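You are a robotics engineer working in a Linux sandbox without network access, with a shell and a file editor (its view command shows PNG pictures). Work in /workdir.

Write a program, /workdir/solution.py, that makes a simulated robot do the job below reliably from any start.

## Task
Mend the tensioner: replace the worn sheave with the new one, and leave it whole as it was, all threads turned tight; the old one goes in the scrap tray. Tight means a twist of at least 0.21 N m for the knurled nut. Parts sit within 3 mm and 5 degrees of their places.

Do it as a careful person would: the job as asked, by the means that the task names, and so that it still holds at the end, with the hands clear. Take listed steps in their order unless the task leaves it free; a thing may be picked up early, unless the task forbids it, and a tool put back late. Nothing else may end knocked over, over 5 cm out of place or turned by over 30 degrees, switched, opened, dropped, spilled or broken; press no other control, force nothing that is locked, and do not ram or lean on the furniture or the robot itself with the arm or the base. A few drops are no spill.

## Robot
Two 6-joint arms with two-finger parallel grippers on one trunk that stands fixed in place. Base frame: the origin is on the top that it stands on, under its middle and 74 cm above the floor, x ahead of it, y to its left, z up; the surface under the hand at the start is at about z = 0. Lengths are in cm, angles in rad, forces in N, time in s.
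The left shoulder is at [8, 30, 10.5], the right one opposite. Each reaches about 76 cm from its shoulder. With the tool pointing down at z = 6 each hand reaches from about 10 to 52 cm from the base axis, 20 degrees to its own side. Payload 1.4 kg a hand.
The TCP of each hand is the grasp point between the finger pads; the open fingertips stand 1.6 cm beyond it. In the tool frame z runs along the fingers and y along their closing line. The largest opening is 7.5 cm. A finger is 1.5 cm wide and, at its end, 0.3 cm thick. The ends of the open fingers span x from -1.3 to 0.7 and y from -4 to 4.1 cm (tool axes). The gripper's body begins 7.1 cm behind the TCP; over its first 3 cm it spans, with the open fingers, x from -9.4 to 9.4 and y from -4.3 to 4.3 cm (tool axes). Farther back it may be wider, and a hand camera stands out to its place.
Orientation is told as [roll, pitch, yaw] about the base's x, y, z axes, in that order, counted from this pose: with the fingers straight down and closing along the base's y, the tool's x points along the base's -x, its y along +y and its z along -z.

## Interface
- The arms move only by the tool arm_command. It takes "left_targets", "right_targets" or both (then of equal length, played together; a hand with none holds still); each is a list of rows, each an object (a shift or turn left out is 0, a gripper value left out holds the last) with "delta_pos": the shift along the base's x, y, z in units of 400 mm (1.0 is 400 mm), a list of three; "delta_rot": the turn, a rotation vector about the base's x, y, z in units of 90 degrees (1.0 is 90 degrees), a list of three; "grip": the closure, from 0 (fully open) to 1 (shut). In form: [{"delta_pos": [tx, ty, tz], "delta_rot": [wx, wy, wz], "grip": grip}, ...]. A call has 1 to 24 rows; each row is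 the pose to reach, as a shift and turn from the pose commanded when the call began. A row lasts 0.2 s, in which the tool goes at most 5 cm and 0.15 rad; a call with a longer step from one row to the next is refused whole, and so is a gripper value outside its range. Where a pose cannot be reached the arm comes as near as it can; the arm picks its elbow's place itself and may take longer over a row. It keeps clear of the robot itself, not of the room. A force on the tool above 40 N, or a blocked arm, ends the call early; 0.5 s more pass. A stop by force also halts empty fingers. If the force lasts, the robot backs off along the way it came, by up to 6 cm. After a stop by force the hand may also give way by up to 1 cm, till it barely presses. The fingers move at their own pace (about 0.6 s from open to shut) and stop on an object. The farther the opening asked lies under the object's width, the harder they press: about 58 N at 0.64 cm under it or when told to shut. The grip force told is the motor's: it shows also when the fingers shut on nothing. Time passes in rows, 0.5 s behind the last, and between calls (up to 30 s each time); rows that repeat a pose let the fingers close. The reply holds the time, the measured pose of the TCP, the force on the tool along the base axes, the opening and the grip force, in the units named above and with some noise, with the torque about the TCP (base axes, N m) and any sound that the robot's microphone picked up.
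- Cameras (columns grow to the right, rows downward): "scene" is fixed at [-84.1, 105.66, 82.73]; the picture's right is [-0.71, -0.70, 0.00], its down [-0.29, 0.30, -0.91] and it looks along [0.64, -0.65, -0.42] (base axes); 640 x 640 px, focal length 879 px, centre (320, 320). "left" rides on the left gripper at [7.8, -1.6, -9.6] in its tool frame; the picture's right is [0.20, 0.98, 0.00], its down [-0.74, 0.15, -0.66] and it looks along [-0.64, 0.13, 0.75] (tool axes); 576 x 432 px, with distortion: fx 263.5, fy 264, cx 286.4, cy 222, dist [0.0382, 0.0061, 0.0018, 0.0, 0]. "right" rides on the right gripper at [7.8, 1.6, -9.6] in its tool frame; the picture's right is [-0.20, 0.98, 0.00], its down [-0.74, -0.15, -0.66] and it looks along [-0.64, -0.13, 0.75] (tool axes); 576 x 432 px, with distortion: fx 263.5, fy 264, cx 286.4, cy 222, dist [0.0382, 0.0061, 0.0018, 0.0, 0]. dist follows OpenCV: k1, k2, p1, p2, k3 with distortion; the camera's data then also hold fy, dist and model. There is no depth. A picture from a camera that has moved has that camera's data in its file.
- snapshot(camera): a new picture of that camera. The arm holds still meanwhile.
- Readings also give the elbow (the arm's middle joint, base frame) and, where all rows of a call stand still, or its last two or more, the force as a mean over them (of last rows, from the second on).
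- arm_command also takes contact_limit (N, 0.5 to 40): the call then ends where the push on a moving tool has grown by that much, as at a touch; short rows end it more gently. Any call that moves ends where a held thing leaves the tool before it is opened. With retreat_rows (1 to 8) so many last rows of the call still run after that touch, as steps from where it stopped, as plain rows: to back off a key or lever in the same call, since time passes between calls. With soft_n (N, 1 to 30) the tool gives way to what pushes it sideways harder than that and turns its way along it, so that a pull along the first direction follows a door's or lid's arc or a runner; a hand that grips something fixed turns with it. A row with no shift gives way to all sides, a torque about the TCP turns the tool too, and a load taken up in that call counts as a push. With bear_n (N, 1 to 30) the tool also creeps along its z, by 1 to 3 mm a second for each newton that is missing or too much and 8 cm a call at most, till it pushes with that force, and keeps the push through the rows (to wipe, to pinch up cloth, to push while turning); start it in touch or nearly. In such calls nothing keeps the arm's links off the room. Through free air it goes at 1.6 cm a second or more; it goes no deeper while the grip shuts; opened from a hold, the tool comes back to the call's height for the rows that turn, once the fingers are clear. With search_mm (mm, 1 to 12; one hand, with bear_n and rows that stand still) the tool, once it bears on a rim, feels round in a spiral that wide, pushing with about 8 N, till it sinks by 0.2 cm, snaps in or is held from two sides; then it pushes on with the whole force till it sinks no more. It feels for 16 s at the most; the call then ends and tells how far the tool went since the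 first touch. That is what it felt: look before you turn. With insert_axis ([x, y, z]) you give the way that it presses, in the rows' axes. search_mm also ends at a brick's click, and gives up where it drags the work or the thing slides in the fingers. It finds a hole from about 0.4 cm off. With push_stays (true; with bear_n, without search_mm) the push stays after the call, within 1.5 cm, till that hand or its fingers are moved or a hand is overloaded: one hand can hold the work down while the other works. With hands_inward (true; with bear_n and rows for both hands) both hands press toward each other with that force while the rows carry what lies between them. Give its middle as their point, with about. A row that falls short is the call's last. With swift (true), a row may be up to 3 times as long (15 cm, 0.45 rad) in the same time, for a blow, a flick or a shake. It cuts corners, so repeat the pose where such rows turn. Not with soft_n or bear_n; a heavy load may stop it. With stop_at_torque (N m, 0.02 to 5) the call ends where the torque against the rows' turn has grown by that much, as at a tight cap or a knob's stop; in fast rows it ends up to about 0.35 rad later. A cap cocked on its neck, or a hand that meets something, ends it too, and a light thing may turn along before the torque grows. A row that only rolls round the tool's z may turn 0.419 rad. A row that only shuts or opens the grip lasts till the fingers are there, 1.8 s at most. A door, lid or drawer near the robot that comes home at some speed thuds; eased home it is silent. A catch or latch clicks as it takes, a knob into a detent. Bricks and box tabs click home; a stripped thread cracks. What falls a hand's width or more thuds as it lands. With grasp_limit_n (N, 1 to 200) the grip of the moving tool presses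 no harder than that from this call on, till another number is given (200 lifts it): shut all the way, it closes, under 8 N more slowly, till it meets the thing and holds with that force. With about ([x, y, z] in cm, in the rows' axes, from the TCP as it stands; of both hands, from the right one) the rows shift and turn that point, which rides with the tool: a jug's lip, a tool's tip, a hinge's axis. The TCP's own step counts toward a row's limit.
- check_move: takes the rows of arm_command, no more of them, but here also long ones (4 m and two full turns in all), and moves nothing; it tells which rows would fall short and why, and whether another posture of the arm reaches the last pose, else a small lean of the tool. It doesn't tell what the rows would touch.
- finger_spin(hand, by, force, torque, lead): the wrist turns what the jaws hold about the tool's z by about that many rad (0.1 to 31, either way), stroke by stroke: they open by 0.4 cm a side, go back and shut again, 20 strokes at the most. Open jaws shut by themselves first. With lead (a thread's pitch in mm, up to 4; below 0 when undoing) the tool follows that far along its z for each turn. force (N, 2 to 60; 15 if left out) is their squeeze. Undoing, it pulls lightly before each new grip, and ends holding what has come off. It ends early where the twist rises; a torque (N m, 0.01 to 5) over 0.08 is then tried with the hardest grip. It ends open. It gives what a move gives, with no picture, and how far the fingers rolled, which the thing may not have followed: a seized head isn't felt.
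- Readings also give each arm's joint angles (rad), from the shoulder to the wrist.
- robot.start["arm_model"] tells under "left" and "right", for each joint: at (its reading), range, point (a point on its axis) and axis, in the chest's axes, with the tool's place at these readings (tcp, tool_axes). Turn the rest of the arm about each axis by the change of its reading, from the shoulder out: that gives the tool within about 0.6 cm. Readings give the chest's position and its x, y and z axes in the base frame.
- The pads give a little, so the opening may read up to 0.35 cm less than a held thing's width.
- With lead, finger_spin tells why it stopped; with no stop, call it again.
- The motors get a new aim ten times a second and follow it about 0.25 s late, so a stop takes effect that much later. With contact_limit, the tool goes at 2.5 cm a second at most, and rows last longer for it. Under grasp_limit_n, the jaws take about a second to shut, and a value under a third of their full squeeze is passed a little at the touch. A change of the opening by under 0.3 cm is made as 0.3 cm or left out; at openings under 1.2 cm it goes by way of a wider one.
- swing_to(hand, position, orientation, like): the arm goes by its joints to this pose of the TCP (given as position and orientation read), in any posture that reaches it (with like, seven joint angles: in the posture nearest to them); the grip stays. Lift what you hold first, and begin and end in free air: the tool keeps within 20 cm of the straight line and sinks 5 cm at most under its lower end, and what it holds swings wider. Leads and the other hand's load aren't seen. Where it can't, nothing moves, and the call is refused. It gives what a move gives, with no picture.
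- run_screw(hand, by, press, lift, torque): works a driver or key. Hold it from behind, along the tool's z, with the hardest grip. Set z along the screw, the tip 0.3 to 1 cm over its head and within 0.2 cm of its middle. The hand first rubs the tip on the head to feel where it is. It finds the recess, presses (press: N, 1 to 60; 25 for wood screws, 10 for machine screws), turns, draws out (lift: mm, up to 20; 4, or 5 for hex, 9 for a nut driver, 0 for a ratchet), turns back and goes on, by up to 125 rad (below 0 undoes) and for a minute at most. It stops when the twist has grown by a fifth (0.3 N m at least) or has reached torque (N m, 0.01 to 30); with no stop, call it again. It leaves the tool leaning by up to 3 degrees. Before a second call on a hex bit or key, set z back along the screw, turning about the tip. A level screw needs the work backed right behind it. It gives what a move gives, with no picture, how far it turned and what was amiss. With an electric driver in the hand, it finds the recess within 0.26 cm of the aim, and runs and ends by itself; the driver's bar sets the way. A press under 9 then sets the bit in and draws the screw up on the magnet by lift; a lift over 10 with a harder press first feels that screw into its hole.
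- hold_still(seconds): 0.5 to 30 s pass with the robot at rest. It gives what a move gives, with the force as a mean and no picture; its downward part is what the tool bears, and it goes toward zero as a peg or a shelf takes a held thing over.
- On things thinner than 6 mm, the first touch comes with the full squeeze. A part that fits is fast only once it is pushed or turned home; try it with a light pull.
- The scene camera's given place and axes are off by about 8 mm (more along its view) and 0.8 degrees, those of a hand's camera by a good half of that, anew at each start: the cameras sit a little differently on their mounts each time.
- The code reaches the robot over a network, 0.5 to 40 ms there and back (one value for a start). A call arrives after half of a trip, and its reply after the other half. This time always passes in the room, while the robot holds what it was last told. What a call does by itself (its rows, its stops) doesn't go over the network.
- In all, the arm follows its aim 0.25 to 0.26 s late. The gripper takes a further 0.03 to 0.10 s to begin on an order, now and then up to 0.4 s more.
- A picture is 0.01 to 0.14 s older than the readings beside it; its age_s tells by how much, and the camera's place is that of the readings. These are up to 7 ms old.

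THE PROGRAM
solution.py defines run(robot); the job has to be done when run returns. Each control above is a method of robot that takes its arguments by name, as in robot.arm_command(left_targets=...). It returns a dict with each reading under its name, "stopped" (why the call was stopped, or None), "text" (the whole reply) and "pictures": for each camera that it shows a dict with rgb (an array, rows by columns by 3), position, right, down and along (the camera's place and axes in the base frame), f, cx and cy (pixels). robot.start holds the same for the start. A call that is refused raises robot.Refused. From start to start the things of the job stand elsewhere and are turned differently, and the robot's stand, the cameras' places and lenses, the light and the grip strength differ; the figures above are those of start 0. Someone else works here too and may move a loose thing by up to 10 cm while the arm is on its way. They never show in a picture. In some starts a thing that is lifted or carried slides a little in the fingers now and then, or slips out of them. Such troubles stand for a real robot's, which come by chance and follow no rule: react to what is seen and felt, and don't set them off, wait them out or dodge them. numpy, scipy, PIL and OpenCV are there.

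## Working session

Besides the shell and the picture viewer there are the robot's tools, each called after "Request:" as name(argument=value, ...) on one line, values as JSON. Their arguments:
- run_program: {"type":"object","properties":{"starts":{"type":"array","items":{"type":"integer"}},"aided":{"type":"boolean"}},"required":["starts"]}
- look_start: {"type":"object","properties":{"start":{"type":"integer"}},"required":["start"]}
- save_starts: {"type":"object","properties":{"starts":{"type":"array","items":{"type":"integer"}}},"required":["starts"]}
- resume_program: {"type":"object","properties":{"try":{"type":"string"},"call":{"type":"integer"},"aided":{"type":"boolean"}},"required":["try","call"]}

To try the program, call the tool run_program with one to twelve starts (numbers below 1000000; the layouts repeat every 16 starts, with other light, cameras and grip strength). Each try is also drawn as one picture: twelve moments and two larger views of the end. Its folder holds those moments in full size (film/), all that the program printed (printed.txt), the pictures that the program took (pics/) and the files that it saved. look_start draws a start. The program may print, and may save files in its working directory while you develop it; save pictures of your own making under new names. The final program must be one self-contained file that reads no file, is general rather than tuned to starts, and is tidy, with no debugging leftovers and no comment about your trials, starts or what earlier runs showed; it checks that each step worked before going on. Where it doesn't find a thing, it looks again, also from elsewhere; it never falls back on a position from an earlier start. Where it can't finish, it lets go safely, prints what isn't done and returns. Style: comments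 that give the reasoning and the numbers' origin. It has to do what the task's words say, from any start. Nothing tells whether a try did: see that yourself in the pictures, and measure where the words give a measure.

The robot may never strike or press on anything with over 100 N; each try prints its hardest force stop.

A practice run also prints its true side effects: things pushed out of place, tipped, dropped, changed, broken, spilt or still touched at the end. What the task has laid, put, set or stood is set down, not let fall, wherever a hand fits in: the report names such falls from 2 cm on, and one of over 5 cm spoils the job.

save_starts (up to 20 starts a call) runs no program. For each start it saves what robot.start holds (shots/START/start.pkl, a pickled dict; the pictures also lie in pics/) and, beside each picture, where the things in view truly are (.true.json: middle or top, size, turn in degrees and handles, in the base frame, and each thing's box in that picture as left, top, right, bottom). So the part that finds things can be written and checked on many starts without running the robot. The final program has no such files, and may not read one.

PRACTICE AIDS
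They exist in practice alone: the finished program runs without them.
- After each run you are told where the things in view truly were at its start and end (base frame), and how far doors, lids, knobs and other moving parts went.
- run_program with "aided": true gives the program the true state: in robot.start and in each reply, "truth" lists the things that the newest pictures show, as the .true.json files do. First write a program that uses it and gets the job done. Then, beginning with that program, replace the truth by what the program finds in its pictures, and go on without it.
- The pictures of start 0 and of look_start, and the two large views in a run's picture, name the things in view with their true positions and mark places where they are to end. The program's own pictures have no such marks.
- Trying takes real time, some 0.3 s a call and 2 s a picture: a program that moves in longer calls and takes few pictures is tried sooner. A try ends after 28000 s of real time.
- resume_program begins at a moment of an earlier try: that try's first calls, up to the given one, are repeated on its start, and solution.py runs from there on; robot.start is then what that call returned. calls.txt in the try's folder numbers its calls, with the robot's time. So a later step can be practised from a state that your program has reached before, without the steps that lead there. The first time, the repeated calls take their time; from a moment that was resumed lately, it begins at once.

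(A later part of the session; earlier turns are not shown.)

```bash
cd /workdir; wc src/*; cat src/0_doc.txt; cat src/a_geometry.py src/b_vision.py
```

```text
   11   131   673 src/0_doc.txt
  107   369  2524 src/a_geometry.py
  349  2597 18834 src/b_vision.py
  125  1322  7891 src/c_shapes.py
  219  1468 11246 src/d_arm.py
  228  1660 12824 src/e_bench.py
  594  3753 30570 src/f_job.py
 1633 11300 84562 total
"""Replaces the worn sheave of the tensioner.

The two nuts, the tie bar and whatever else lies over the worn sheave are taken off and laid on the
bench. The worn sheave goes into the scrap tray and the new one onto its seat; then all is put back
in the reverse order, and the nuts are tightened to a measured twist.

The motors tell the hands' poses only to some degrees, while the bores leave a millimetre. So every
picture is fitted with drawings of the parts, which gives the true pose of the hand, of what it holds
and of what lies about. Each move is checked that way; one that went wrong is planned anew from what
is then seen. Lengths are in cm, angles in rad.
"""
from contextlib import suppress
from functools import cached_property, lru_cache
from itertools import product

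import cv2
import numpy as np
from scipy.linalg import block_diag
from scipy.spatial import ConvexHull
from scipy.spatial.transform import Rotation

# ---------------------------------------------------------------- poses (4 x 4, cm and rad)
DEG = np.pi / 180
UP = np.array([0., 0., 1.])
DOWN = np.diag([-1., 1., -1.])      # the tool's axes at orientation [0, 0, 0]


def frame(R=np.eye(3), p=(0, 0, 0)):
    T = np.eye(4)
    T[:3, :3], T[:3, 3] = R, p
    return T


def inv(T):
    return frame(T[:3, :3].T, -T[:3, :3].T @ T[:3, 3])


def apply(T, points):
    return np.asarray(points) @ T[:3, :3].T + T[:3, 3]


def turn(vector):
    return Rotation.from_rotvec(vector).as_matrix()


def rotvec(R):
    return Rotation.from_matrix(R).as_rotvec()


def twist(x):
    return frame(turn(x[3:]), x[:3])


def untwist(T):
    return np.r_[T[:3, 3], rotvec(T[:3, :3])]


def at(x, y, z=0., yaw=0.):
    return frame(turn([0, 0, yaw]), (x, y, z))


def gap(A, B):
    """Shift and turn, in base axes, that take pose A to pose B."""
    return np.r_[B[:3, 3] - A[:3, 3], rotvec(B[:3, :3] @ A[:3, :3].T)]


def apart(A, B, lever=10):
    """How far two poses differ, with a turn counted as at the end of a lever."""
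    return norm(gap(A, B) * np.repeat([1, lever], 3))


def moved(T, x):
    """Pose T shifted by x[:3] and turned about its own origin by x[3:], in base axes."""
    return frame(turn(x[3:]) @ T[:3, :3], T[:3, 3] + x[:3])


def between(A, B, shift, angle):
    """Poses from after A up to B, no farther apart than a shift and an angle."""
    x = gap(A, B)
    n = int(max(norm(x[:3]) / shift, norm(x[3:]) / angle)) + 1
    return [moved(A, x * k / n) for k in range(1, n + 1)]


def raised(T, dz):
    return at(0, 0, dz) @ T


def yaw_of(T):
    return np.arctan2(-T[0, 1], T[1, 1])


def at_height(pose, z):
    return raised(pose, z - pose[2, 3])


def upright(pose):
    return at(*pose[:3, 3], yaw_of(pose))


def tilt_of(pose):
    return np.arccos(np.clip(pose[2, 2], -1, 1))


def facing(pose, yaw):
    """The pose turned about its own z until its y is as near as it gets to that of a yaw."""
    z = pose[:3, 2]
    x = np.cross([-np.sin(yaw), np.cos(yaw), 0], z)
    return frame(np.c_[x / norm(x), np.cross(z, x) / norm(x), z], pose[:3, 3])


def wrap(angle, period=2 * np.pi):
    return (angle + period / 2) % period - period / 2


def norm(v):
    return float(np.linalg.norm(v))


# ---------------------------------------------------------------- colours
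TABLE, BLUE, YELLOW, BROWN, RED, BRASS, BLACK, STEEL, GREY, FINGER, HOLE = range(11)
# Each material's tone (redness, yellowness, log brightness; the bench top is 0), and how much each of
# the three varies with light, shade and camera. Measured on hand camera pictures.
PAINT = np.array([
    [0, 0, -.15, .008, .014, .3],           # bench top
    [-.19, -.28, -.85, .06, .07, .33],      # base plate
    [.09, .29, -.45, .025, .07, .28],       # good sheaves
    [.10, .18, -.9, .025, .035, .28],       # worn sheave
    [.47, .24, -.95, .11, .07, .3],         # tie bar
    [.08, .2, -.55, .05, .06, .42],         # nuts
    [.01, 0, -1.55, .05, .08, .4],          # spacers
    [-.007, -.03, -.65, .018, .03, .4],     # posts, bolts and bearings
    [-.01, -.033, -.7, .01, .022, .33],     # tray
    [.003, 0, -1.2, .02, .025, .3],         # fingers
    [.1, .24, -1.65, .06, .1, .45]])        # a nut's bore


# Between two greys, shade makes stronger edges than the outline does; so it does between steel and the bench.
TELLING = np.ones((len(PAINT), len(PAINT)), bool)      # by the material inside and outside of an outline
TELLING[BLACK:, BLACK:] = TELLING[:, FINGER] = TELLING[STEEL, TABLE] = TELLING[TABLE] = False
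TELLING[BLACK, GREY] = True
np.fill_diagonal(TELLING, False)


def tone(colour):
    total = colour.sum(-1) + 0.15
    r, g, b = np.moveaxis(colour, -1, 0)
    return np.stack([(r - g) / total, ((r + g) / 2 - b) / total, np.log(total / 3.15)], -1)


def likeness(tones, material):
    paint = PAINT[material]
    off = (((tones - paint[..., :3]) / paint[..., 3:]) ** 2).sum(-1)
    return (1 + off / 5) ** -4 / paint[..., 3:].prod(-1)


# ---------------------------------------------------------------- shapes
class Solid:
    """A rigid shape, made of upright cylinders (x, y, z0, z1, radius, bore radius, material)
    and convex hulls (corners, material)."""

    def __init__(self, cylinders=(), hulls=()):
        self.cylinders = np.array(cylinders, float).reshape(-1, 7)
        self.materials = [int(m) for m in self.cylinders[:, 6]] + [m for _, m in hulls]
        self.hulls = []
        for corners, _ in hulls:
            hull = ConvexHull(np.array(corners, float))
            planes = hull.equations
            ridges = np.array([(*np.delete(hull.simplices[i], k), i, j)
                               for i, row in enumerate(hull.neighbors) for k, j in enumerate(row)
                               if i < j and planes[i, :3] @ planes[j, :3] < 0.99999])
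            self.hulls.append((np.unique(planes.round(6), axis=0), hull.points[ridges[:, :2]],
                               planes[ridges[:, 2:]]))

    @cached_property
    def skin(self):
        """Points all along its rims and ridges, at most 1 cm apart."""
        ring = np.array([(np.cos(a), np.sin(a)) for a in np.arange(0, 360, 12) * DEG])
        points = [(*((x, y) + r * c), z) for x, y, z0, z1, r, _, _ in self.cylinders for z in (z0, z1) for c in ring]
        points += [p for _, ridges, _ in self.hulls for a, b in ridges for p in np.linspace(a, b, int(norm(b - a)) + 2)]
        return np.unique(np.round(points, 2), axis=0)

    def distance(self, points):
        """How far each point lies outside, at least; bores count as filled."""
        x, y, z0, z1, r = self.cylinders.T[:5, :, None]
        px, py, pz = points.T
        pieces = [np.maximum(np.hypot(px - x, py - y) - r, np.maximum(z0 - pz, pz - z1))]
        pieces += [(planes[:, :3] @ points.T + planes[:, 3:]).max(0)[None] for planes, _, _ in self.hulls]
        return np.concatenate(pieces).min(0)

    def hits(self, eye, rays):
        """How far along each ray each piece is met (inf: not at all)."""
        x, y, z0, z1, r, bore = self.cylinders.T[:6, :, None]
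        ox, oy = eye[0] - x, eye[1] - y
        flat = rays[:, 0] ** 2 + rays[:, 1] ** 2 + 1e-12
        mid = -(ox * rays[:, 0] + oy * rays[:, 1]) / flat
        half, hollow = np.sqrt(np.maximum(mid ** 2 - (ox ** 2 + oy ** 2 - np.array([r, bore]) ** 2) / flat, 0))
        ends = (np.array([z0, z1]) - eye[2]) / (rays[:, 2] + 1e-12)
        enter = np.maximum(mid - half, ends.min(0))
        enter = [np.where(abs(enter - mid) < hollow, mid + hollow, enter)]
        leave = [np.minimum(mid + half, ends.max(0))]
        for planes, _, _ in self.hulls:
            rate = planes[:, :3] @ rays.T + 1e-12
            t = -(planes[:, :3] @ eye + planes[:, 3])[:, None] / rate
            enter.append(np.where(rate < 0, t, -np.inf).max(0)[None])
            leave.append(np.where(rate > 0, t, np.inf).min(0)[None])
        enter, leave = np.concatenate(enter), np.concatenate(leave)
        return np.where((enter < leave) & (enter > 0), enter, np.inf)

    def outline(self, eye, pitch):
        """Rows (point, tangent, piece) on each piece's silhouette, `pitch` rad apart."""
        rows = []

        def line(a, b, piece):
            n = max(1, int(norm(b - a) / (pitch * norm((a + b) / 2 - eye))))
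            s = (np.arange(n)[:, None] + 0.5) / n
            rows.append(np.c_[a + s * (b - a), np.tile(np.r_[b - a, piece], (n, 1))])

        for piece, (x, y, z0, z1, r, bore, _) in enumerate(self.cylinders):
            v = eye[:2] - (x, y)
            n = max(10, int(2 * np.pi * r / (pitch * norm(eye - (x, y, z1)))))
            a = np.arange(n) * 2 * np.pi / n
            ring = np.c_[np.cos(a), np.sin(a)]
            for z, face_seen in ((z0, eye[2] < z0), (z1, eye[2] > z1)):
                for radius, c in ((r, ring[(ring @ v > r) != face_seen]),
                                  (bore, ring[((ring @ v > bore) == face_seen) & (bore > 0)])):
                    one = np.ones(len(c))
                    rows.append(np.c_[c * radius + (x, y), z * one, -c[:, 1], c[:, 0], 0 * one, piece * one])
            if norm(v) > r and z1 - z0 > 0.15:
                for side in (-1, 1):
                    a = np.arctan2(v[1], v[0]) + side * np.arccos(r / norm(v))
                    foot = np.array([x + r * np.cos(a), y + r * np.sin(a), z0])
                    line(foot, foot + (z1 - z0) * UP, piece)
        for piece, (_, ridges, faces) in enumerate(self.hulls, len(self.cylinders)):
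            seen = faces[..., :3] @ eye + faces[..., 3] > 0
            for a, b in ridges[seen[:, 0] != seen[:, 1]]:
                line(a, b, piece)
        return np.concatenate(rows)


# ---------------------------------------------------------------- pictures
PITCH = 4       # px between the points at which an edge is measured


class View:
    """A picture with its lens; colours are taken relative to the pale bench top."""

    def __init__(self, picture):
        rgb = picture['rgb']
        self.size = np.array(rgb.shape[1::-1])
        self.focal = np.array([picture['f'], picture.get('fy', picture['f'])])
        self.centre = np.array([picture['cx'], picture['cy']])
        self.dist = np.array(picture.get('dist', np.zeros(5)), float)
        axes = np.array([picture['right'], picture['down'], picture['along']]).T
        self.pose = frame(Rotation.from_matrix(axes).as_matrix(), picture['position'])
        some = rgb[::4, ::4].reshape(-1, 3).astype(float)
        pale = some[(np.ptp(some, axis=1) < 0.3 * some.max(1)) & (some.mean(1) > 100)]
        self.white = np.median(pale, 0) if len(pale) > 100 else np.full(3, 170.)
        self.rgb = (rgb / self.white).astype(np.float32)
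        self._maps = None

    def pixels(self, points):
        """Where points, given in the camera's axes, show (OpenCV's lens model)."""
        x, y = np.moveaxis(points[..., :2] / np.maximum(points[..., 2:], 1e-3), -1, 0)
        k1, k2, p1, p2, k3 = self.dist
        r2 = x * x + y * y
        k = 1 + r2 * (k1 + r2 * (k2 + r2 * k3))
        u = x * k + 2 * p1 * x * y + p2 * (r2 + 2 * x * x)
        v = y * k + p1 * (r2 + 2 * y * y) + 2 * p2 * x * y
        return np.stack([u, v], -1) * self.focal + self.centre

    def inside(self, uv, margin=0):
        return ((uv >= margin) & (uv <= self.size - 1 - margin)).all(-1)

    def shows(self, materials, uv, rivals):
        """0 to 1: how surely the picture at uv shows the materials, and not their rivals or anything else."""
        if self._maps is None:
            tones = tone(cv2.GaussianBlur(self.rgb, (0, 0), 1))
            self._maps = np.stack([likeness(tones, m) for m in range(len(PAINT))]).astype(np.float32)
        u, v = np.moveaxis(np.clip(uv, 0, self.size - 1).round().astype(int), -1, 0)
        like = self._maps[materials, v, u]
        return like / (like + self._maps[rivals, v, u] + 10) * self.inside(uv)


def first_hit(bodies, rays):
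    """Index of the piece that each camera ray meets first; -1 for none."""
    depth = np.concatenate([solid.hits(inv(T)[:3, 3], rays @ T[:3, :3]) for solid, T in bodies])
    return np.where(np.isfinite(depth.min(0)), depth.argmin(0), -1)


def materials_of(bodies):
    """The material of each piece, and last that of the background."""
    return np.array([m for solid, _ in bodies for m in solid.materials] + [TABLE])


class Edges:
    """The points at which bodies (solid, pose in the camera) should show a change of colour."""

    def __init__(self, view, bodies, wanted, pitch=PITCH):
        focal = view.focal[0]
        first = np.cumsum([0] + [len(solid.materials) for solid, _ in bodies])
        rows = [np.zeros((0, 11))]
        for i in wanted:
            solid, T = bodies[i]
            o = solid.outline(inv(T)[:3, 3], pitch / focal)
            rows.append(np.c_[apply(T, o[:, :3]), o[:, 3:6] @ T[:3, :3].T, o[:, 6] + first[i],
                              np.full(len(o), i), o[:, :3]])
        rows = np.concatenate(rows)
        rows = rows[(rows[:, 2] > 1) & view.inside(view.pixels(rows[:, :3]), 4)]
        materials = materials_of(bodies)
        ray = rows[:, :3] / rows[:, 2:3]
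        along = rows[:, 3:5] - ray[:, :2] * rows[:, 5:6]
        out = np.c_[-along[:, 1], along[:, 0], np.zeros(len(rows))]
        out /= focal * np.linalg.norm(out, axis=1)[:, None] + 1e-12     # one pixel across the edge
        a, b = first_hit(bodies, ray - 0.05 * out), first_hit(bodies, ray + 0.05 * out)
        flip = b == rows[:, 6]
        out[flip] *= -1
        a, b = np.where(flip, b, a), np.where(flip, a, b)
        keep = np.flatnonzero((a == rows[:, 6]) & TELLING[materials[a], materials[b]])
        for piece, side in ((a, -2.5), (b, 2.5)):       # a second edge this near would blur into it
            keep = keep[materials[first_hit(bodies, ray[keep] + side * out[keep])] == materials[piece[keep]]]
        self.body, self.local = rows[keep, 7].astype(int), rows[keep, 8:]
        self.inner, self.outer = materials[a[keep]], materials[b[keep]]
        self.uv = view.pixels(ray[keep])
        normal = view.pixels(ray[keep] + out[keep]) - self.uv
        self.normal = normal / np.linalg.norm(normal, axis=1)[:, None]

    def measure(self, view, reach):
        """Offsets (px) to the picture's edges within `reach`, and which of them were found."""
        if not len(self.uv):
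            return np.zeros(0), np.zeros(0, bool)
        s = np.arange(-reach - 4, reach + 4.01, 0.5)
        uv = self.uv[:, None] + self.normal[:, None] * s[:, None]
        colours = cv2.remap(view.rgb, uv.astype(np.float32), None, cv2.INTER_LINEAR,
                            borderMode=cv2.BORDER_REPLICATE)
        tones = tone(colours)
        a, b = likeness(tones, self.inner[:, None]), likeness(tones, self.outer[:, None])
        # Outside, a colour that is neither's (the leaflet, the room) counts half.
        weight = view.inside(uv) / (a + b + 3)
        a, b = np.cumsum(a * weight, 1), np.cumsum((b + 1.5) * weight, 1)
        j, n = np.arange(8, len(s) - 8), np.arange(len(uv))
        score = np.minimum(a[:, j - 1] - a[:, j - 7], b[:, j + 6] - b[:, j]) / 6
        best = (score - 0.15 * (s[j] / reach) ** 2).argmax(1)
        # The steepest change from the one side's colour to the other's gives the fraction of a pixel.
        window = colours[n[:, None], j[best, None] + np.arange(-7, 8)]
        step = window[:, 10:14].mean(1) - window[:, 1:5].mean(1)
        slope = cv2.GaussianBlur(((window[:, 2:] - window[:, :-2]) * step[:, None]).sum(-1), (5, 1), 1)
        peak = slope[:, 2:-2].argmax(1) + 2
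        lo, mid, hi = slope[n, peak - 1], slope[n, peak], slope[n, peak + 1]
        fraction = np.clip((lo - hi) / np.minimum(2 * (lo + hi - 2 * mid), -1e-9), -1, 1)
        found = (score[n, best] > 0.4) & (mid >= np.maximum(lo, hi)) & (np.linalg.norm(step, axis=1) > 0.1)
        return s[j[best]] + (peak - 6 + fraction) / 2, found


class Body:
    """A solid in a fit. Its pose is in the base frame, or in the tool's if it is `carried`.
    `spread` (6, own axes) frees the pose; one that is not `used` only hides others."""

    def __init__(self, solid, pose, carried=False, spread=None, used=True):
        self.solid, self.pose, self.carried, self.spread, self.used = solid, pose, carried, spread, used
        self.expected = self.matched = 0

    def in_camera(self, tool, mount):
        return self.solid, inv(mount) @ (self.pose if self.carried else inv(tool) @ self.pose)


def share(bodies):
    """The share of these bodies' edges that a fit found; a few edges alone prove little."""
    return sum(b.matched for b in bodies) / (sum(b.expected for b in bodies) + 5)


def fit(view, tool, doubt, mount, bodies, reaches, start=None):
    """Gauss-Newton fit of the tool's pose (covariance `doubt`, base axes) and of the free bodies to
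    the picture's edges, sought within fewer pixels each round. Gives the pose and its covariance."""
    free = [b for b in bodies if b.spread is not None]
    priors = [tool] + [b.pose for b in free]
    axes = np.kron(np.eye(2), tool[:3, :3])
    stiff = block_diag(np.linalg.inv(axes.T @ doubt @ axes), *[np.diag(1 / b.spread ** 2) for b in free])
    wanted = [i for i, b in enumerate(bodies) if b.used]
    tool = tool if start is None else start
    for reach in reaches:
        edges = Edges(view, [b.in_camera(tool, mount) for b in bodies], wanted)
        offset, found = edges.measure(view, reach)
        seen = edges.uv + edges.normal * offset[:, None]
        fixed = ~np.array([b.carried for b in bodies])[edges.body]
        for _ in range(4):
            T = np.array([b.in_camera(tool, mount)[1] for b in bodies])[edges.body]
            P = np.einsum('nij,nj->ni', T[:, :3, :3], edges.local) + T[:, :3, 3]
            miss = ((view.pixels(P) - seen) * edges.normal).sum(1)
            slope = np.c_[edges.normal, -(edges.normal * P[:, :2]).sum(1) / P[:, 2]] * view.focal[0] / P[:, 2:]
            g = slope @ mount[:3, :3].T
            columns = [-np.c_[g, np.cross(apply(mount, P), g)] * fixed[:, None]]
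            g = np.einsum('nij,ni->nj', T[:, :3, :3], slope)
            columns += [np.c_[g, np.cross(edges.local, g)] * (edges.body == bodies.index(b))[:, None] for b in free]
            J = np.hstack(columns)
            # Neighbouring points err together, so each counts as if it were good to 1 px only.
            weight = found / (1 + (miss / (reach / 4)) ** 2)
            drift = np.concatenate([untwist(inv(a) @ b) for a, b in zip(priors, [tool] + [b.pose for b in free])])
            H = J.T @ (J * weight[:, None]) + stiff
            x = -np.linalg.solve(H, J.T @ (weight * miss) + stiff @ drift).reshape(-1, 6)
            tool = tool @ twist(x[0])
            for b, step in zip(free, x[1:]):
                b.pose = b.pose @ twist(step)
    near = found & (abs(miss) < np.where(edges.inner == GREY, 2.5, 1.2))     # px; the tray blurs into its shade
    for i, b in enumerate(bodies):
        own = edges.body == i
        b.expected, b.matched = own.sum(), (own & near).sum()
    DBG.fit(view, edges, -miss, found, seen)
    return tool, axes @ np.linalg.inv(H)[:6, :6] @ axes.T


def rough_turn(view, edges, reach=50):
    """The turn of the camera that lays the edges roughly between their colours."""
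    if len(edges.uv) < 10:
        return np.eye(3)
    grid = np.mgrid[-reach:reach + 1:2, -reach:reach + 1:2].reshape(2, -1).T
    best = []
    for roll in np.arange(-6, 7, 3) * DEG:
        score = 1
        for side, material, rival in ((-3, edges.inner, edges.outer), (3, edges.outer, edges.inner)):
            uv = (edges.uv + side * edges.normal - view.centre) @ turn(roll * UP)[:2, :2].T + view.centre
            score = score * view.shows(material, uv + grid[:, None], rival)
        score = score.mean(1)
        best.append((score.max(), roll, *(grid[score.argmax()] / view.focal)))
    _, roll, du, dv = max(best)
    return (turn([-dv, du, 0]) @ turn(roll * UP)).T


# ---------------------------------------------------------------- searching a picture
CELL = 0.5
GROUND = np.moveaxis(np.mgrid[-8:54:CELL, -66:66:CELL], 0, -1)     # all that the hands can reach


def level(view, camera, known, z):
    """The cells of GROUND at height z: their pixels, and the material of the known body that
    their rays meet (TABLE for none)."""
    rays = apply(inv(camera), np.dstack([GROUND, np.full(GROUND.shape[:2], z)]))
    uv = view.pixels(rays)
    shown = view.inside(uv) & (rays[..., 2] > 1) & (np.hypot(rays[..., 0], rays[..., 1]) < 1.5 * rays[..., 2])
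    uv[~shown] = -1
    expected = np.full(shown.shape, TABLE)
    expected[shown] = materials_of(known)[first_hit(known, rays[shown])]
    return uv, expected


def sightings(view, camera, known, kind, z, within=True):
    """Likely poses, best first, of a thing of this kind lying on a level at height z, in the cells `within`:
    patches of its colour and size, ringed by another colour, that no known body accounts for."""
    uv, expected = level(view, camera, known, z + 0.6 * kind.height)
    evidence = np.minimum(view.shows(kind.paint, uv, expected), view.shows(kind.paint, uv, TABLE))
    evidence *= (expected != kind.paint) & (expected != FINGER)
    n = int((kind.radius + 2.5) / CELL)
    cells = np.mgrid[-n:n + 1, -n:n + 1].reshape(2, -1).T * CELL
    yaws = np.arange(0, 1 if kind.round else 180, 6) * DEG
    score = []
    for yaw in yaws:
        outside = kind.margin(cells @ turn(yaw * UP)[:2, :2]).reshape(2 * n + 1, -1)
        core, ring = outside < 0, (outside > 0.6) & (outside < 1.8)
        score.append(cv2.filter2D(evidence, -1, core / core.sum() - ring / ring.sum(), borderType=cv2.BORDER_CONSTANT))
    score = np.array(score) * within
    for _ in range(4):
        k, *cell = np.unravel_index(score.argmax(), score.shape)
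        if score.max() < 0.2:
            return
        centre = GROUND[tuple(cell)]
        yield at(*centre, z, yaws[k])
        alike = abs(wrap(yaws - yaws[k], np.pi)) < 50 * DEG
        score[alike[:, None, None] & (np.linalg.norm(GROUND - centre, axis=-1) < kind.half.min() + 1.5)] = 0
```

```bash
cd /workdir; cat src/c_shapes.py src/d_arm.py
```

```text
# ---------------------------------------------------------------- the parts' drawings
# All sizes were measured on the parts with the hand cameras. A part's origin is the middle of its
# underside, and the fingers close along its y.
POST_Y = 5.5
STACK_Z = (1.83, 4.22, 5.16, 7.53)      # seats of sheave, spacer, sheave, spacer on each post
BAR_Z, NUT_Z = 8.47, 9.46
SHOULDER_Z, STUD_TOP = 8.5, 10.52       # where a post's shaft ends, and where its thread does
TRAY_FLOOR = 0.4


def box(hx, hy, z0, z1, x=0., y=0.):
    return [(x + a * hx, y + b * hy, z) for a in (-1, 1) for b in (-1, 1) for z in (z0, z1)]


class Kind:
    """What things of one kind share. `half` is the footprint: (radius,) or (half length, half width).
    The fingers take it where it is `width` wide, with their tips at height `tips` and the middle of
    the touch at height `pads`. If it misses its post, it comes to stand at the height `rim`.
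    `proof` is the share of its edges that shows it: a right fit finds over 0.6, a wrong one under 0.3."""

    def __init__(self, solid, paint, half, height, width=0., tips=0., pads=0., rim=0., proof=0.45, two_faced=False):
        self.solid, self.paint, self.half, self.height = solid, paint, np.array(half), height
        self.width, self.tips, self.pads, self.rim, self.proof = width, tips, pads, rim, proof
        self.round, self.radius = len(half) == 1, norm(half)
        self.girth = 2 * np.pi * self.radius if self.round else 4 * sum(half)
        self.opening = width + 1.6      # leaves 0.8 a side, over twice the arm's lag
        # The turns that leave it as it looks, and a spread of those that a fall may have given it.
        self.twins = [at(0, 0, 0, yaw * DEG) @ self.tipped(0, over)
                      for yaw in range(0, 360, 2 if self.round else 180) for over in [0, 180][:1 + two_faced]]
        tumbles = [(0, 0), (0, 180)][:2 - two_faced] + [(axis, 25) for axis in (0, 90, 180, 270)]
        tumbles += [(axis, 90) for axis in range(0, 180 if two_faced else 360, 45)] if self.round else [(0, 60), (0, -60)]
        self.tumbles = [self.tipped(*tumble) for tumble in tumbles]

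    def tipped(self, axis, angle):
        """A turn about a level axis through its middle; both in degrees."""
        middle = at(0, 0, self.height / 2)
        return middle @ frame(turn(angle * DEG * turn(axis * DEG * UP)[:, 0])) @ inv(middle)

    def twin(self, pose, like):
        """Of the poses that look the same, the one that is turned most like another."""
        return max((pose @ twin for twin in self.twins), key=lambda T: np.sum(T[:3, :3] * like[:3, :3]))

    def bottom(self, pose):
        return apply(pose, self.solid.skin)[:, 2].min()

    def margin(self, xy):
        """How far points lie outside the footprint."""
        return np.hypot(*xy.T) - self.radius if self.round else (abs(xy) - self.half).max(1)

    def grip(self, lean, quarters=0):
        """The hand's pose in the frame of a part that lies so many quarter turns about its y from upright.
        The hand leans about the same line, the closing line, so the pads stay flat on the part."""
        # The tips' lowest corner goes well below the middle of a part on its rim, and else stays off the bench.
        depth = (self.pads - self.tips, 0.9, self.height - self.pads - 0.15)[abs(quarters)]
        # Leaning inward, the pad's lowest corner is its far one, so the touch moves there.
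        tip = np.array([min(0, 1.1 * lean) - 0.05, 0, TIP])
        R = turn([0, -lean, 0]) @ DOWN
        z = TIP * np.cos(lean) + FINGER_CUTS[0][0] * abs(np.sin(lean)) - depth
        return frame(turn([0, quarters * 90 * DEG, 0]), self.pads * UP) @ frame(R, (-(R @ tip)[0], 0, z))


def sheave_kind(paint):
    # The rim is wider than the fingers open, so a sheave is taken by its hub.
    solid = Solid([(0, 0, .04, .25, 4.5, 0, paint), (0, 0, 1.03, 1.22, 4.5, 0, paint), (0, 0, 0, 1.23, 3.9, 0, paint),
                   (0, 0, .01, 2.36, 1.78, 0, paint)] + [(0, 0, z, z + .002, 1.38, 0, STEEL) for z in (-.002, 2.36)])
    return Kind(solid, paint, (4.5,), 2.36, 3.6, 1.5, 1.9, SHOULDER_Z)


def tray_kind():
    # Four upright walls, 0.5 thick, that meet in rounded corners.
    half, cut = np.array([7.5, 6.75]), np.array([(0, .9), (.25, .25), (.5, .5)])
    ends = [[(side * x, end * y) for x, y in half - cut for end in (-1, 1)] for side in (-1, 1)]
    sides = [[(end * x, side * y) for x, y in half - cut[:, ::-1] for end in (-1, 1)] for side in (-1, 1)]
    hulls = [[(x, y, z) for x, y in wall for z in (0, 3.2)] for wall in ends + sides] + [box(7.1, 6.35, 0, TRAY_FLOOR)]
    # In shade it is hardly darker than the bench: a right fit may find only 0.37 of its edges, a wrong one 0.18.
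    return Kind(Solid([], [(corners, GREY) for corners in hulls]), GREY, half, 3.2, proof=0.25)


SHEAVE, WORN, TRAY = sheave_kind(YELLOW), sheave_kind(BROWN), tray_kind()
SPACER = Kind(Solid([(0, 0, .01, .9, 1.305, .855, BLACK)]), BLACK, (1.33,), .92, 2.7, .25, .5, SHOULDER_Z, two_faced=True)
NUT = Kind(Solid([(0, 0, 0, .53, .8, 0, BRASS), (0, 0, .53, 1.38, 1.46, 0, BRASS)]
                 + [(0, 0, z, z + .002, .42, 0, HOLE) for z in (-.002, 1.38)]), BRASS, (1.46,), 1.38, 2.85, .42, .95, STUD_TOP)
BAR = Kind(Solid([], [(box(7.49, 1.49, 0, .97), RED)]), RED, (7.49, 1.49), .97, 3., .2, .55, STUD_TOP, two_faced=True)
# The plate has four bolts, two posts and, toward the robot, a label as pale as the bench.
PLATE = Kind(Solid(
    [(a * 4.9, b * 10.4, 1.2, top, r, 0, STEEL) for a in (-1, 1) for b in (-1, 1) for top, r in ((1.3, .65), (1.58, .46))]
    + [(0, b * POST_Y, 1.2, top, r, 0, STEEL) for b in (-1, 1) for top, r in ((SHOULDER_Z - .1, .75), (STUD_TOP - .06, .4))],
    [(box(5.98, 11.48, .15, 1.) + box(5.78, 11.28, 0, 1.2), BLUE), (box(.1, 4.1, -.05, .9, x=-5.92), TABLE)]),
    BLUE, (6, 11.5), 1.2)
LEAFLET = 12        # it is too pale to be made out, but stands at least this far behind the tensioner's middle
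LEVELS = (0, 1.5, 3.5, 6.4, 9)          # heights at which a fallen part may come to lie, at most 1.5 cm off

# The mast, the arms' feet and their mounting plates, as far out as the robot itself refuses to go.
ROBOT = Solid([(0, 0, 0, 60, 5.5, 0, GREY)] + [(6, y, 0, 17, 6.2, 0, GREY) for y in (-30, 30)],
              [(box(4, 10.5, 0, .5, 6, y), GREY) for y in (-30, 30)])

# Cuts through a finger, from the tip up: near x, far x, z, then its outer and inner face at the near
# and at the far edge (from the pad's plane).
FINGER_CUTS = [(.62, -.59, 1.49, .27, 0, .27, 0), (.63, -2.89, -1.2, .74, .06, .36, .06),
               (.64, -4.1, -2.5, 1.27, .37, .67, .17), (.65, -5.8, -4.88, 2.25, .45, 1., .05),
               (.65, -6., -5.6, 2.45, .6, 2., .6)]
TIP = 1.5


def finger_cuts(opening, side):
    return [[(x, side * (opening / 2 + t), z) for x, t in ((near, a), (near, b), (far, c), (far, d))]
            for near, far, z, a, b, c, d in FINGER_CUTS]


@lru_cache(64)
def hand_solids(opening):
    """The fingers' ends, whose outline is sharp, and the rest of the gripper, in the tool's frame."""
    sides = [finger_cuts(opening, side) for side in (-1, 1)]
    return (Solid([], [(cuts[i] + cuts[i + 1], FINGER) for cuts in sides for i in (0, 1)]),
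            Solid([], [(sum(cuts[2:], []), FINGER) for cuts in sides] + [(box(3.2, 7.2, -9, -5.6, x=-2.6), FINGER)]))


@lru_cache(16)
def hand_skin(opening):
    """Points on the fingers, the gripper's body (its stated size), the camera and the wrist, in the tool's frame."""
    fingers = [np.linspace(a, b, 4).reshape(-1, 3) for side in (-1, 1) for cuts in [finger_cuts(opening, side)]
               for a, b in zip(cuts, cuts[1:])]
    body = [(x, y, -7.1) for x in np.linspace(-9.4, 9.4, 9) for y in np.linspace(-4.3, 4.3, 5)]
    camera = [(11.2, y, -9.6) for y in np.linspace(-4, 4, 5)]
    return np.concatenate(fingers + [body, camera, box(3.5, 3.5, -17, -12, x=-4.4)])
# ---------------------------------------------------------------- an arm
JOINTS = [0, 1, 3, 4, 5, 6]     # the third reading is no joint of these arms
# The hand is not where the motors say. The error is taken as linear in 24 faults, here with their
# likely sizes: each joint's offset and scale, and a shift and turn of the tool and of the arm's foot.
FAULTS = np.repeat([.035, .015, .2, .01, .7, .02], [6, 6, 3, 3, 3, 3])
PLAY = np.repeat([.08, .004], 3)        # what these leave unexplained from one picture to the next
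CROSS_Z = 12.2      # things travel at this height: the nuts' tops (10.9), the arm's sag (0.6) and 0.7 to spare


class Mishap(Exception):
    """Something went otherwise than planned; the part in hand is tried again."""


class Arm:
    """Poses are true ones, except `read` and `aim`, which are as the motors tell and take them."""

    def __init__(self, robot, name):
        self.robot, self.name, self.inward = robot, name, -1 if name == 'left' else 1
        start = robot.start
        model, chest = start['arm_model'][name], np.array(start['chest position'])
        self.home, self.limits = np.array(model['at'])[JOINTS], np.array(model['range'])[JOINTS]
        self.points, self.axes = np.array(model['point'])[JOINTS] + chest, np.array(model['axis'])[JOINTS]
        self.axes /= np.linalg.norm(self.axes, axis=1)[:, None]
        self.tool = frame(Rotation.from_matrix(np.array(model['tool_axes']).T).as_matrix(), model['tcp'] + chest)
        self.foot = self.points[0, :2]
        self.faults, self.fault_doubt, self.residue = np.zeros(len(FAULTS)), np.diag(FAULTS ** 2), np.zeros(6)
        self.held, self.resting, self.barred = None, False, []
        self.note(start)
        self.aim = self.read
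        self.view = View(start['pictures'][name])
        self.told_mount = self.mount = inv(self.read) @ self.view.pose
        self.mount_share = 0
        self.fit_mount()

    def note(self, reply):
        n = self.name
        self.read = frame(Rotation.from_euler('xyz', reply[n + '_orientation']).as_matrix() @ DOWN, reply[n + '_position'])
        self.joints = np.array(reply[n + '_joint angles'])[JOINTS]
        self.opening, self.torque = reply[n + '_grip_width'], reply[n + '_ft_torque'][2]

    def snapshot(self):
        self.view = View(self.robot.snapshot(camera=self.name)['pictures'][self.name])
        self.read, self.residue = self.view.pose @ inv(self.told_mount), np.zeros(6)

    def hand_bodies(self):
        return [Body(solid, np.eye(4), carried=True, used=False) for solid in hand_solids(round(self.opening, 1))]

    def fit_mount(self):
        """Finds where the camera really sits from how it sees the fingers; the clearest picture counts."""
        tips, rest = hand_solids(self.opening)
        bodies = [Body(tips, np.eye(4)), Body(rest, np.eye(4), used=False)]
        doubt = np.diag(np.repeat([.5, .003], 3) ** 2)
        mount, _ = fit(self.view, self.told_mount, doubt, np.eye(4), bodies, (45, 30, 15, 6, 3, 2))
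        if share(bodies) > self.mount_share:
            self.mount, self.mount_share = mount, share(bodies)

    # -- kinematics
    def forward(self, q):
        """The tool's pose at these joint angles, and its Jacobian."""
        T, columns = np.eye(4), []
        for point, axis, R in zip(self.points, self.axes, turn(self.axes * (q - self.home)[:, None])):
            columns.append((apply(T, point), T[:3, :3] @ axis))
            T = T @ frame(R, point - R @ point)
        T = T @ self.tool
        point, axis = np.array(columns).transpose(1, 0, 2)
        return T, np.c_[np.cross(axis, T[:3, 3] - point), axis].T

    def solve(self, T):
        """Joint angles for a pose, by damped least squares; None if there are none."""
        scale = np.repeat([1, 20], 3)       # a turn counts as at the end of a 20 cm hand
        q = self.home.copy()
        q[0], q[5] = self.heading(T[:, 3]) * self.axes[0, 2], self.spin(T) * self.axes[5, 2]
        for _ in range(20):
            now, J = self.forward(q)
            miss, J = gap(now, T) * scale, J * scale[:, None]
            if norm(miss) < 0.02:
                return q
            step = np.linalg.solve(J.T @ J + 0.5 * np.eye(6), J.T @ miss)
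            q += step * min(1, 0.4 / abs(step).max())
        return None

    def reaches(self, T):
        """Whether a pose leaves every joint 0.04 rad for corrections."""
        q = self.solve(self.as_read(T)) if 7 < self.radius(T[:, 3]) < 55 else None
        return q is not None and np.minimum(q - self.limits[:, 0], self.limits[:, 1] - q).min() > 0.04

    def radius(self, point):
        return norm(point[:2] - self.foot)

    def heading(self, point):
        return np.arctan2(*(point[:2] - self.foot)[::-1])

    def spin(self, T):
        return wrap(yaw_of(T) - self.heading(T[:, 3]))

    def wrist(self, T):
        """The middle of the wrist's motor at a pose: by the arm's model 3.9 cm off the hand's axis, away from the foot."""
        hub = apply(T, (-4.4, 0, -16.6))
        outward = np.cross(T[:3, 2], turn(self.heading(hub) * UP)[:, 1])
        return hub + 3.9 * outward / norm(outward)

    def lowest(self, T):
        """The height of the lowest point of the hand and of what it holds, at a pose."""
        points = [hand_skin(0)] + ([apply(self.held.pose, self.held.kind.solid.skin)] if self.held else [])
        return apply(T, np.concatenate(points))[:, 2].min()

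    def over(self, T, z):
        """A pose moved up or down until that lowest point is at a height."""
        return raised(T, z - self.lowest(T))

    def aloft(self, T):
        """The pose over T in which all that the hand bears is at CROSS_Z. The joints reach less up
        there, so it may have to swing toward an outward lean."""
        easy = at(0, 0, 0, self.heading(T[:, 3])) @ frame(turn([0, -24 * DEG, 0]) @ turn(self.spin(T) * UP) @ DOWN)
        swing = gap(T, easy) * (0, 0, 0, 1, 1, 1)
        poses = [self.over(moved(T, s * swing), CROSS_Z) for s in np.linspace(0, 1, 9)]
        return next(filter(self.reaches, poses), poses[0])

    def outlook(self, heading, radius):
        """A pose from which the camera sees the bench, with the fingers 2.5 cm above all on it."""
        return at(*self.foot, 0, heading) @ frame(turn([0, -6 * DEG, 0]) @ DOWN, (radius, 0, 15))

    # -- the error of the readings, learnt from the pictures by a Kalman filter
    def levers(self, q):
        """How each fault shifts and turns the tool."""
        T, J = self.forward(q)
        foot = np.eye(6)
        foot[:3, 3:] = np.cross(np.eye(3), T[:3, 3] - np.r_[self.foot, 0]).T
        return np.hstack([J, J * (q - self.home), np.kron(np.eye(2), T[:3, :3]), foot])

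    def error(self, q):
        return self.levers(q) @ self.faults + self.residue

    @property
    def pose(self):
        return moved(self.read, self.error(self.joints))

    @property
    def doubt(self):
        A = self.levers(self.joints)
        return A @ self.fault_doubt @ A.T + np.diag(PLAY ** 2)

    def learn(self, pose, doubt):
        """Takes in the pose and covariance that a fit has made of `self.pose` and `self.doubt`."""
        A, error, before = self.levers(self.joints), gap(self.read, pose), self.doubt
        gain = self.fault_doubt @ A.T @ np.linalg.inv(before)
        self.faults = self.faults + gain @ (error - A @ self.faults)
        self.fault_doubt = self.fault_doubt - gain @ (before - doubt) @ gain.T
        self.residue = error - A @ self.faults

    def as_read(self, T):
        q = self.solve(moved(T, -self.error(self.joints)))
        return moved(T, -self.error(self.joints if q is None else q))

    # -- moves
    def send(self, aims, opening=None, **options):
        """Plays aims as rows. Tells whether they ran out; only a stop that was asked for is no mishap."""
        grip = {} if opening is None else {'grip': float(np.clip(1 - opening / 7.5, 0, 1))}
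        angle = 0.4 if 'swift' in options else 0.145        # just under what a row may turn
        aims = [T for a, b in zip([self.aim] + aims, aims) for T in between(a, b, 4.5, angle)]
        for i in range(0, len(aims), 24):
            steps = [gap(self.aim, T) for T in aims[i:i + 24]]
            rows = [{'delta_pos': (x[:3] / 40).tolist(), 'delta_rot': (x[3:] / (90 * DEG)).tolist(), **grip} for x in steps]
            try:
                reply = self.robot.arm_command(**{self.name + '_targets': rows}, **options)
            except self.robot.Refused as refusal:
                raise Mishap(f'a move was refused: {refusal}')
            self.note(reply)
            trouble = reply['stopped'] or ('out of reach' if 'out of reach' in reply['text'] else None)
            self.aim = self.read if trouble else aims[i:i + 24][-1]
            DBG.sent(self, reply, aims[i:i + 24][-1], options)
            if trouble and 'stop_at_torque' in options and 'torque' in trouble:
                return False
            if reply['stopped'] or trouble and apart(self.read, aims[i:i + 24][-1]) > 1:
                raise Mishap(f'the {self.name} arm stopped: {trouble}')
        return True

    def line(self, aim, step=1.5):
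        """Goes straight to an aim, `step` cm a row at most."""
        self.send(between(self.aim, aim, step, 0.1) + [aim])

    def go(self, T, step=1.5):
        self.line(self.as_read(T), step)

    def steer(self, T, step=0.7):
        """Moves the aim by what the hand is off a pose, but never over 1.2 cm (12 N) beyond it."""
        goal = self.as_read(T)
        beyond = gap(self.read, self.aim)
        beyond[:3] *= min(1, 1.2 / (norm(beyond[:3]) + 1e-9))
        self.line(moved(goal, beyond), step)

    def off(self, T):
        """How far the hand is from a pose; a turn counts as at the end of the tie bar's 5.5 cm."""
        x = gap(self.pose, T)
        return max(norm(x[:2]), abs(x[2]) / 1.2, POST_Y * norm(x[3:]))

    def cross(self, T, opening=None):
        """Goes to a far pose: straight, but no nearer to the arm's foot than the nearer end is."""
        a, b = self.aim, self.as_read(T)
        # Lean and spin are blended as seen from the foot, for so the poses between two that it reaches are reached too.
        headings, spins = np.array([(self.heading(P[:, 3]), self.spin(P)) for P in (a, b)]).T
        leans = [at(0, 0, 0, -heading) @ frame(P[:3, :3] @ DOWN) @ at(0, 0, 0, -spin)
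                 for P, heading, spin in zip((a, b), headings, spins)]
        least = min(self.radius(a[:, 3]), self.radius(b[:, 3]))
        n = int(max(norm(gap(a, b)[:3]) / 2.2, (np.ptp(headings + spins) + norm(gap(*leans))) / 0.11)) + 1
        aims = []
        for s in np.arange(1, n + 1) / n:
            p = (1 - s) * a[:3, 3] + s * b[:3, 3]
            p[:2] = self.foot + (p[:2] - self.foot) * max(1, least / self.radius(p))
            spin = at(0, 0, 0, (1 - s) * spins[0] + s * spins[1])
            aims.append(at(*p, self.heading(p)) @ moved(leans[0], s * gap(*leans)) @ spin @ frame(DOWN))
        self.send(aims + [b], opening)
        # In free air the lag should vanish. What stays of it is sag, or a stop that has shifted the robot's aim.
        self.aim = moved(self.aim, gap(self.aim, self.read) / 2)

    def grip(self, opening):
        self.send([self.aim], opening)
```

```bash
cd /workdir; cat src/e_bench.py
```

```text
# ---------------------------------------------------------------- what is on the bench
# How far a thing may be off its last known pose (cm and rad, own axes).
LYING = np.array([.5, .5, .001, .0001, .0001, .1])
TUMBLED = np.array([.5, .5, .5, .15, .15, .15])
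SEATED = np.array([.07, .07, .02, .002, .002, .005])    # the bores leave 0.11 cm
ON_POST = np.array([.05, .05, .3, .002, .002, .005])
IN_HAND = np.array([.12, .02, .2, .01, .03, .01])       # the pads fix y, but let it slide and swing
FINE, WIDE = (8, 4, 2, 2), (24, 14, 8, 4, 2, 2)         # px within which edges are sought, round by round


class Thing:
    """`pose` is in the base frame, in the tool's while the thing is held, and None while it is missing.
    A `mounted` thing is on the tensioner, so that the hand's pose can be taken from it. A `fallen` one
    may lie any way up, and on top of other things."""

    def __init__(self, name, kind, seat=None):
        self.name, self.kind, self.seat = name, kind, seat
        self.pose, self.mounted, self.last = seat, seat is not None, None
        self.seen = self.fallen = False

    @property
    def loose(self):
        return TUMBLED if self.fallen else LYING

    def body(self, pose, held, spread):
        if spread is not None and self.kind.round:      # a fit can't tell how a round thing is turned
            spread = np.r_[spread[:5], 1e-5]
        return Body(self.kind.solid, pose, held, spread)

    def lose(self, where, fallen=False):
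        self.pose, self.mounted, self.last = None, False, where
        self.fallen |= fallen and self.kind is not TRAY


class Bench:
    """Keeps track of the things and of the hands by fitting their drawings to the hand cameras' pictures."""

    def __init__(self):
        self.new, self.tray = Thing('new sheave', SHEAVE), Thing('scrap tray', TRAY)
        self.things = []
        DBG.bench = self
        self.bare = np.zeros(GROUND.shape[:2], bool)

    def assemble(self, pose):
        self.plate, self.bar = Thing('plate', PLATE, pose), Thing('tie bar', BAR, pose @ at(0, 0, BAR_Z, 90 * DEG))
        self.nuts, self.stacks = [], []
        for side, y in (('right', -POST_Y), ('left', POST_Y)):
            self.nuts.append(Thing(f'{side} nut', NUT, pose @ at(0, y, NUT_Z)))
            self.stacks.append([Thing(f'{side} {name}', kind, pose @ at(0, y, z)) for name, kind, z in zip(
                ('lower sheave', 'lower spacer', 'upper sheave', 'upper spacer'), (SHEAVE, SPACER) * 2, STACK_Z)])
        self.things = [self.plate, self.bar, self.new, self.tray] + self.nuts + self.stacks[0] + self.stacks[1]

    def bodies(self, arm, gauged=()):
        """All known things as bodies. Loose ones may have been moved, and `gauged` ones may sit at another height."""
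        def spread(t):
            if t.mounted:
                return None if t is self.plate else ON_POST if t in gauged else SEATED
            return IN_HAND if t is arm.held else t.loose

        return {t: t.body(t.pose, t is arm.held, spread(t)) for t in self.things if t.pose is not None}

    def known(self, arm):
        """The known things and the robot, as the camera has them."""
        bodies = [*self.bodies(arm).values(), *arm.hand_bodies(), Body(ROBOT, np.eye(4))]
        return [b.in_camera(arm.pose, arm.mount) for b in bodies]

    def register(self, arm, free, doubt, rough):
        """Fits the arm's picture. Gives the hand's pose, its covariance and the bodies."""
        bodies = self.bodies(arm, free)
        everything, start = [*bodies.values(), *arm.hand_bodies()], None
        if rough:
            fixed = [i for i, t in enumerate(bodies) if t.mounted]
            R = rough_turn(arm.view, Edges(arm.view, self.known(arm), fixed, pitch=8))
            start = arm.pose @ arm.mount @ frame(R) @ inv(arm.mount)
        return *fit(arm.view, arm.pose, doubt, arm.mount, everything, WIDE if rough else FINE, start), bodies

    def look(self, arm, *free):
        """Takes a picture and updates the hand, what it holds and the `free` things, marking each as seen or not."""
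        arm.snapshot()
        doubt = arm.doubt
        unsure = np.trace(doubt[3:, 3:]) > (1.2 * DEG) ** 2     # over 5 px: too far for the fine search
        for rough in (unsure, True):
            pose, left, bodies = self.register(arm, free, doubt, rough)
            fixed = [b for t, b in bodies.items() if t.mounted]
            agrees = share(fixed) > 0.55 or sum(b.expected - b.matched for b in fixed) < 60     # one edge in shade
            if agrees:
                break
            arm.fault_doubt = arm.fault_doubt + np.diag((0.2 * FAULTS) ** 2)
            doubt = arm.doubt
        DBG.look(arm, pose, left, bodies, free)
        if not agrees:
            raise Mishap('the tensioner does not look as expected')
        arm.learn(pose, left)
        for t, b in bodies.items():
            t.seen = share([b]) > t.kind.proof
            if t is arm.held:
                self.follow(arm, t, b)
            elif t.mounted:
                if t.seen and t in free:
                    t.pose = at_height(t.pose, b.pose[2, 3])
            elif b.expected > max(15, 0.4 * self.whole(arm, t.kind, t.pose)):       # else it is hidden or far
                if t.seen:
                    t.pose = b.pose
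                if share([b]) < t.kind.proof + 0.2 or t.fallen and t in free:       # another pose may fit better
                    t.lose(t.pose)
                    self.spot(arm, t, b if t.seen else None)
        for t in self.things:
            if t.pose is None and t not in bodies:
                self.spot(arm, t)

    def whole(self, arm, kind, pose):
        """About how many edge points a thing would show if nothing hid it."""
        return kind.girth * arm.view.focal[0] / (PITCH * norm(pose[:3, 3] - (arm.pose @ arm.mount)[:3, 3]))

    def fit_alone(self, arm, thing, pose, spread):
        """Fits one thing from a rough pose, with the hand and all else fixed."""
        body = thing.body(pose, thing is arm.held, spread)
        others = [Body(b.solid, b.pose, b.carried, used=False) for t, b in self.bodies(arm).items() if t is not thing]
        fit(arm.view, arm.pose, np.eye(6) * 1e-8, arm.mount, [body] + others + arm.hand_bodies(), WIDE[1:])
        DBG.spot(arm, thing, pose, body)
        return body

    def follow(self, arm, thing, body):
        """Updates the held part. If it fits badly, it may have slid or swung farther than a fine fit follows."""
        if body.matched < 0.65 * body.expected - 5:
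            starts = [at(x, 0, z) @ thing.pose @ frame(turn([0, swing, 0]))
                      for x, z, swing in product((-.4, .4), (0, .6), (-.2, .2))]
            other = max((self.fit_alone(arm, thing, pose, 4 * IN_HAND) for pose in starts), key=lambda b: b.matched)
            if share([other]) > max(0.6, share([body]) + 0.15):
                body = other
        thing.seen = share([body]) > thing.kind.proof
        if thing.seen and body.matched > 20:        # fewer points don't tell its distance
            thing.pose = body.pose

    def spot_tensioner(self, arm):
        """Fits the tensioner to a new picture: where the other hand saw it, or round anything like its
        red bar. Gives the hand's position in the tensioner's frame."""
        arm.snapshot()
        hand = [b.in_camera(arm.pose, arm.mount) for b in arm.hand_bodies()]
        before = [self.plate.pose] if self.things else []
        yaw = yaw_of(before[0]) if before else 0     # its two ends are alike
        guesses = [at(*bar[:2, 3], 0, yaw + wrap(yaw_of(bar) - 90 * DEG - yaw, np.pi))
                   for bar in sightings(arm.view, arm.pose @ arm.mount, hand, BAR, BAR_Z)]
        for guess in before + guesses:
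            self.assemble(guess)
            pose, _, bodies = self.register(arm, (), np.diag(np.repeat([2, .08], 3) ** 2), True)
            DBG.look(arm, pose, _, bodies, ())
            # The leaflet's flat drawings match under half of the edges.
            if share(bodies.values()) > 0.6 and sum(b.matched for b in bodies.values()) > 100:
                self.assemble(at_height(upright(arm.pose @ inv(pose) @ guess), 0))
                return (inv(guess) @ pose)[:2, 3]
        self.things = []
        for pose in before:
            self.assemble(pose)
        return None

    def anchor(self, seen, read):
        """Places the tensioner by the two hands' positions, which the motors tell far better than their angles."""
        yaw = np.arctan2(*(read[1] - read[0])[::-1]) - np.arctan2(*(seen[1] - seen[0])[::-1])
        self.assemble(at(*np.mean(read, 0), 0, yaw) @ at(*-np.mean(seen, 0)))

    def brownness(self, arm, sheaves):
        """For each sheave, how many of its edge points are brown, less those that are yellow."""
        order = list(self.bodies(arm))
        edges = Edges(arm.view, self.known(arm), [order.index(t) for t in sheaves])
        inside = edges.uv - 3 * edges.normal
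        vote = arm.view.shows(BROWN, inside, YELLOW) - arm.view.shows(YELLOW, inside, BROWN)
        return np.array([vote[edges.body == order.index(t)].sum() for t in sheaves])

    def note_bare(self, arm):
        uv, expected = level(arm.view, arm.pose @ arm.mount, self.known(arm), 0)
        self.bare |= (expected == TABLE) & (arm.view.shows(TABLE, uv, GREY) > 0.5)

    def spot(self, arm, thing, body=None):
        """Seeks a missing thing in the arm's picture, unless a doubtful fit, `body`, remains the best."""
        kind, found = thing.kind, [] if body is None else [body]
        # The leaflet's drawings and the clipboard's brown edge can pass for a part, above all for one that may lie
        # any way up. So the search keeps before them, or where a thing that stood there may have been moved to.
        last = np.eye(4) if thing.last is None else thing.last
        within = GROUND[..., 0] - kind.radius < self.plate.pose[0, 3] + LEAFLET
        if not thing.fallen:
            within |= np.linalg.norm(GROUND - last[:2, 3], axis=-1) < 12
        for z in LEVELS if thing.fallen else [0]:
            for place in sightings(arm.view, arm.pose @ arm.mount, self.known(arm), kind, z, within):
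                for tumble in kind.tumbles if thing.fallen else [np.eye(4)]:
                    other = self.fit_alone(arm, thing, place @ tumble, 2 * thing.loose)
                    # A mere glimpse of the outline proves nothing, and one picture tells the height within 0.8 cm.
                    glimpse = min(0.4, kind.proof + 0.05) * self.whole(arm, kind, other.pose)
                    if (other.matched > glimpse and share([other]) > kind.proof + 0.1
                            and self.hover(thing, other.pose) < 0.8 and self.stands_out(arm, other)):
                        found.append(other)

        def merit(b):
            """Seen from one side, two lies may fit alike. Then the likelier is taken: one that is flat
            or on the rim, the same as before, and neither in the air nor in the bench."""
            steady = not 0.1 < abs(b.pose[2, 2]) < 0.98
            as_before = norm(gap(last, kind.twin(b.pose, last))[3:]) < 20 * DEG
            fitting = (b.matched - (b.expected - b.matched) / 2) / self.whole(arm, kind, b.pose)
            return fitting + 0.06 * steady + 0.1 * as_before - 0.2 * self.hover(thing, b.pose)

        thing.seen = bool(found)
        if found:
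            thing.pose = kind.twin(max(found, key=merit).pose, last)

    def stands_out(self, arm, body):
        """Whether a body's outline has the due colours on both sides. For a real part over 0.3 of it has;
        for a drawing on the leaflet, which has other drawn parts round it, next to none."""
        edges = Edges(arm.view, [body.in_camera(arm.pose, arm.mount)] + self.known(arm), [0])
        inside = arm.view.shows(edges.inner, edges.uv - 3 * edges.normal, edges.outer)
        outside = arm.view.shows(edges.outer, edges.uv + 3 * edges.normal, edges.inner)
        return inside @ outside > 0.25 * (len(edges.uv) + 5)

    def hover(self, thing, pose):
        """How far a fallen thing at this pose would be from lying on something."""
        skin = apply(pose, thing.kind.solid.skin)
        return abs(min(skin[:, 2].min(), self.clearance(skin, thing).min())) if thing.fallen else 0

    def clearance(self, points, but):
        """How near each point is to the known things, but for one."""
        return np.min([t.kind.solid.distance(apply(inv(t.pose), points))
                       for t in self.things if t.pose is not None and t is not but], 0)

    def is_bare(self, kind, pose):
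        """Whether a thing would have 1.5 cm of free bench round it."""
        under = kind.margin(apply(inv(pose), np.c_[GROUND.reshape(-1, 2), np.zeros(self.bare.size)])[:, :2]) < 1.5
        return self.bare.ravel()[under].mean() > 0.97
```

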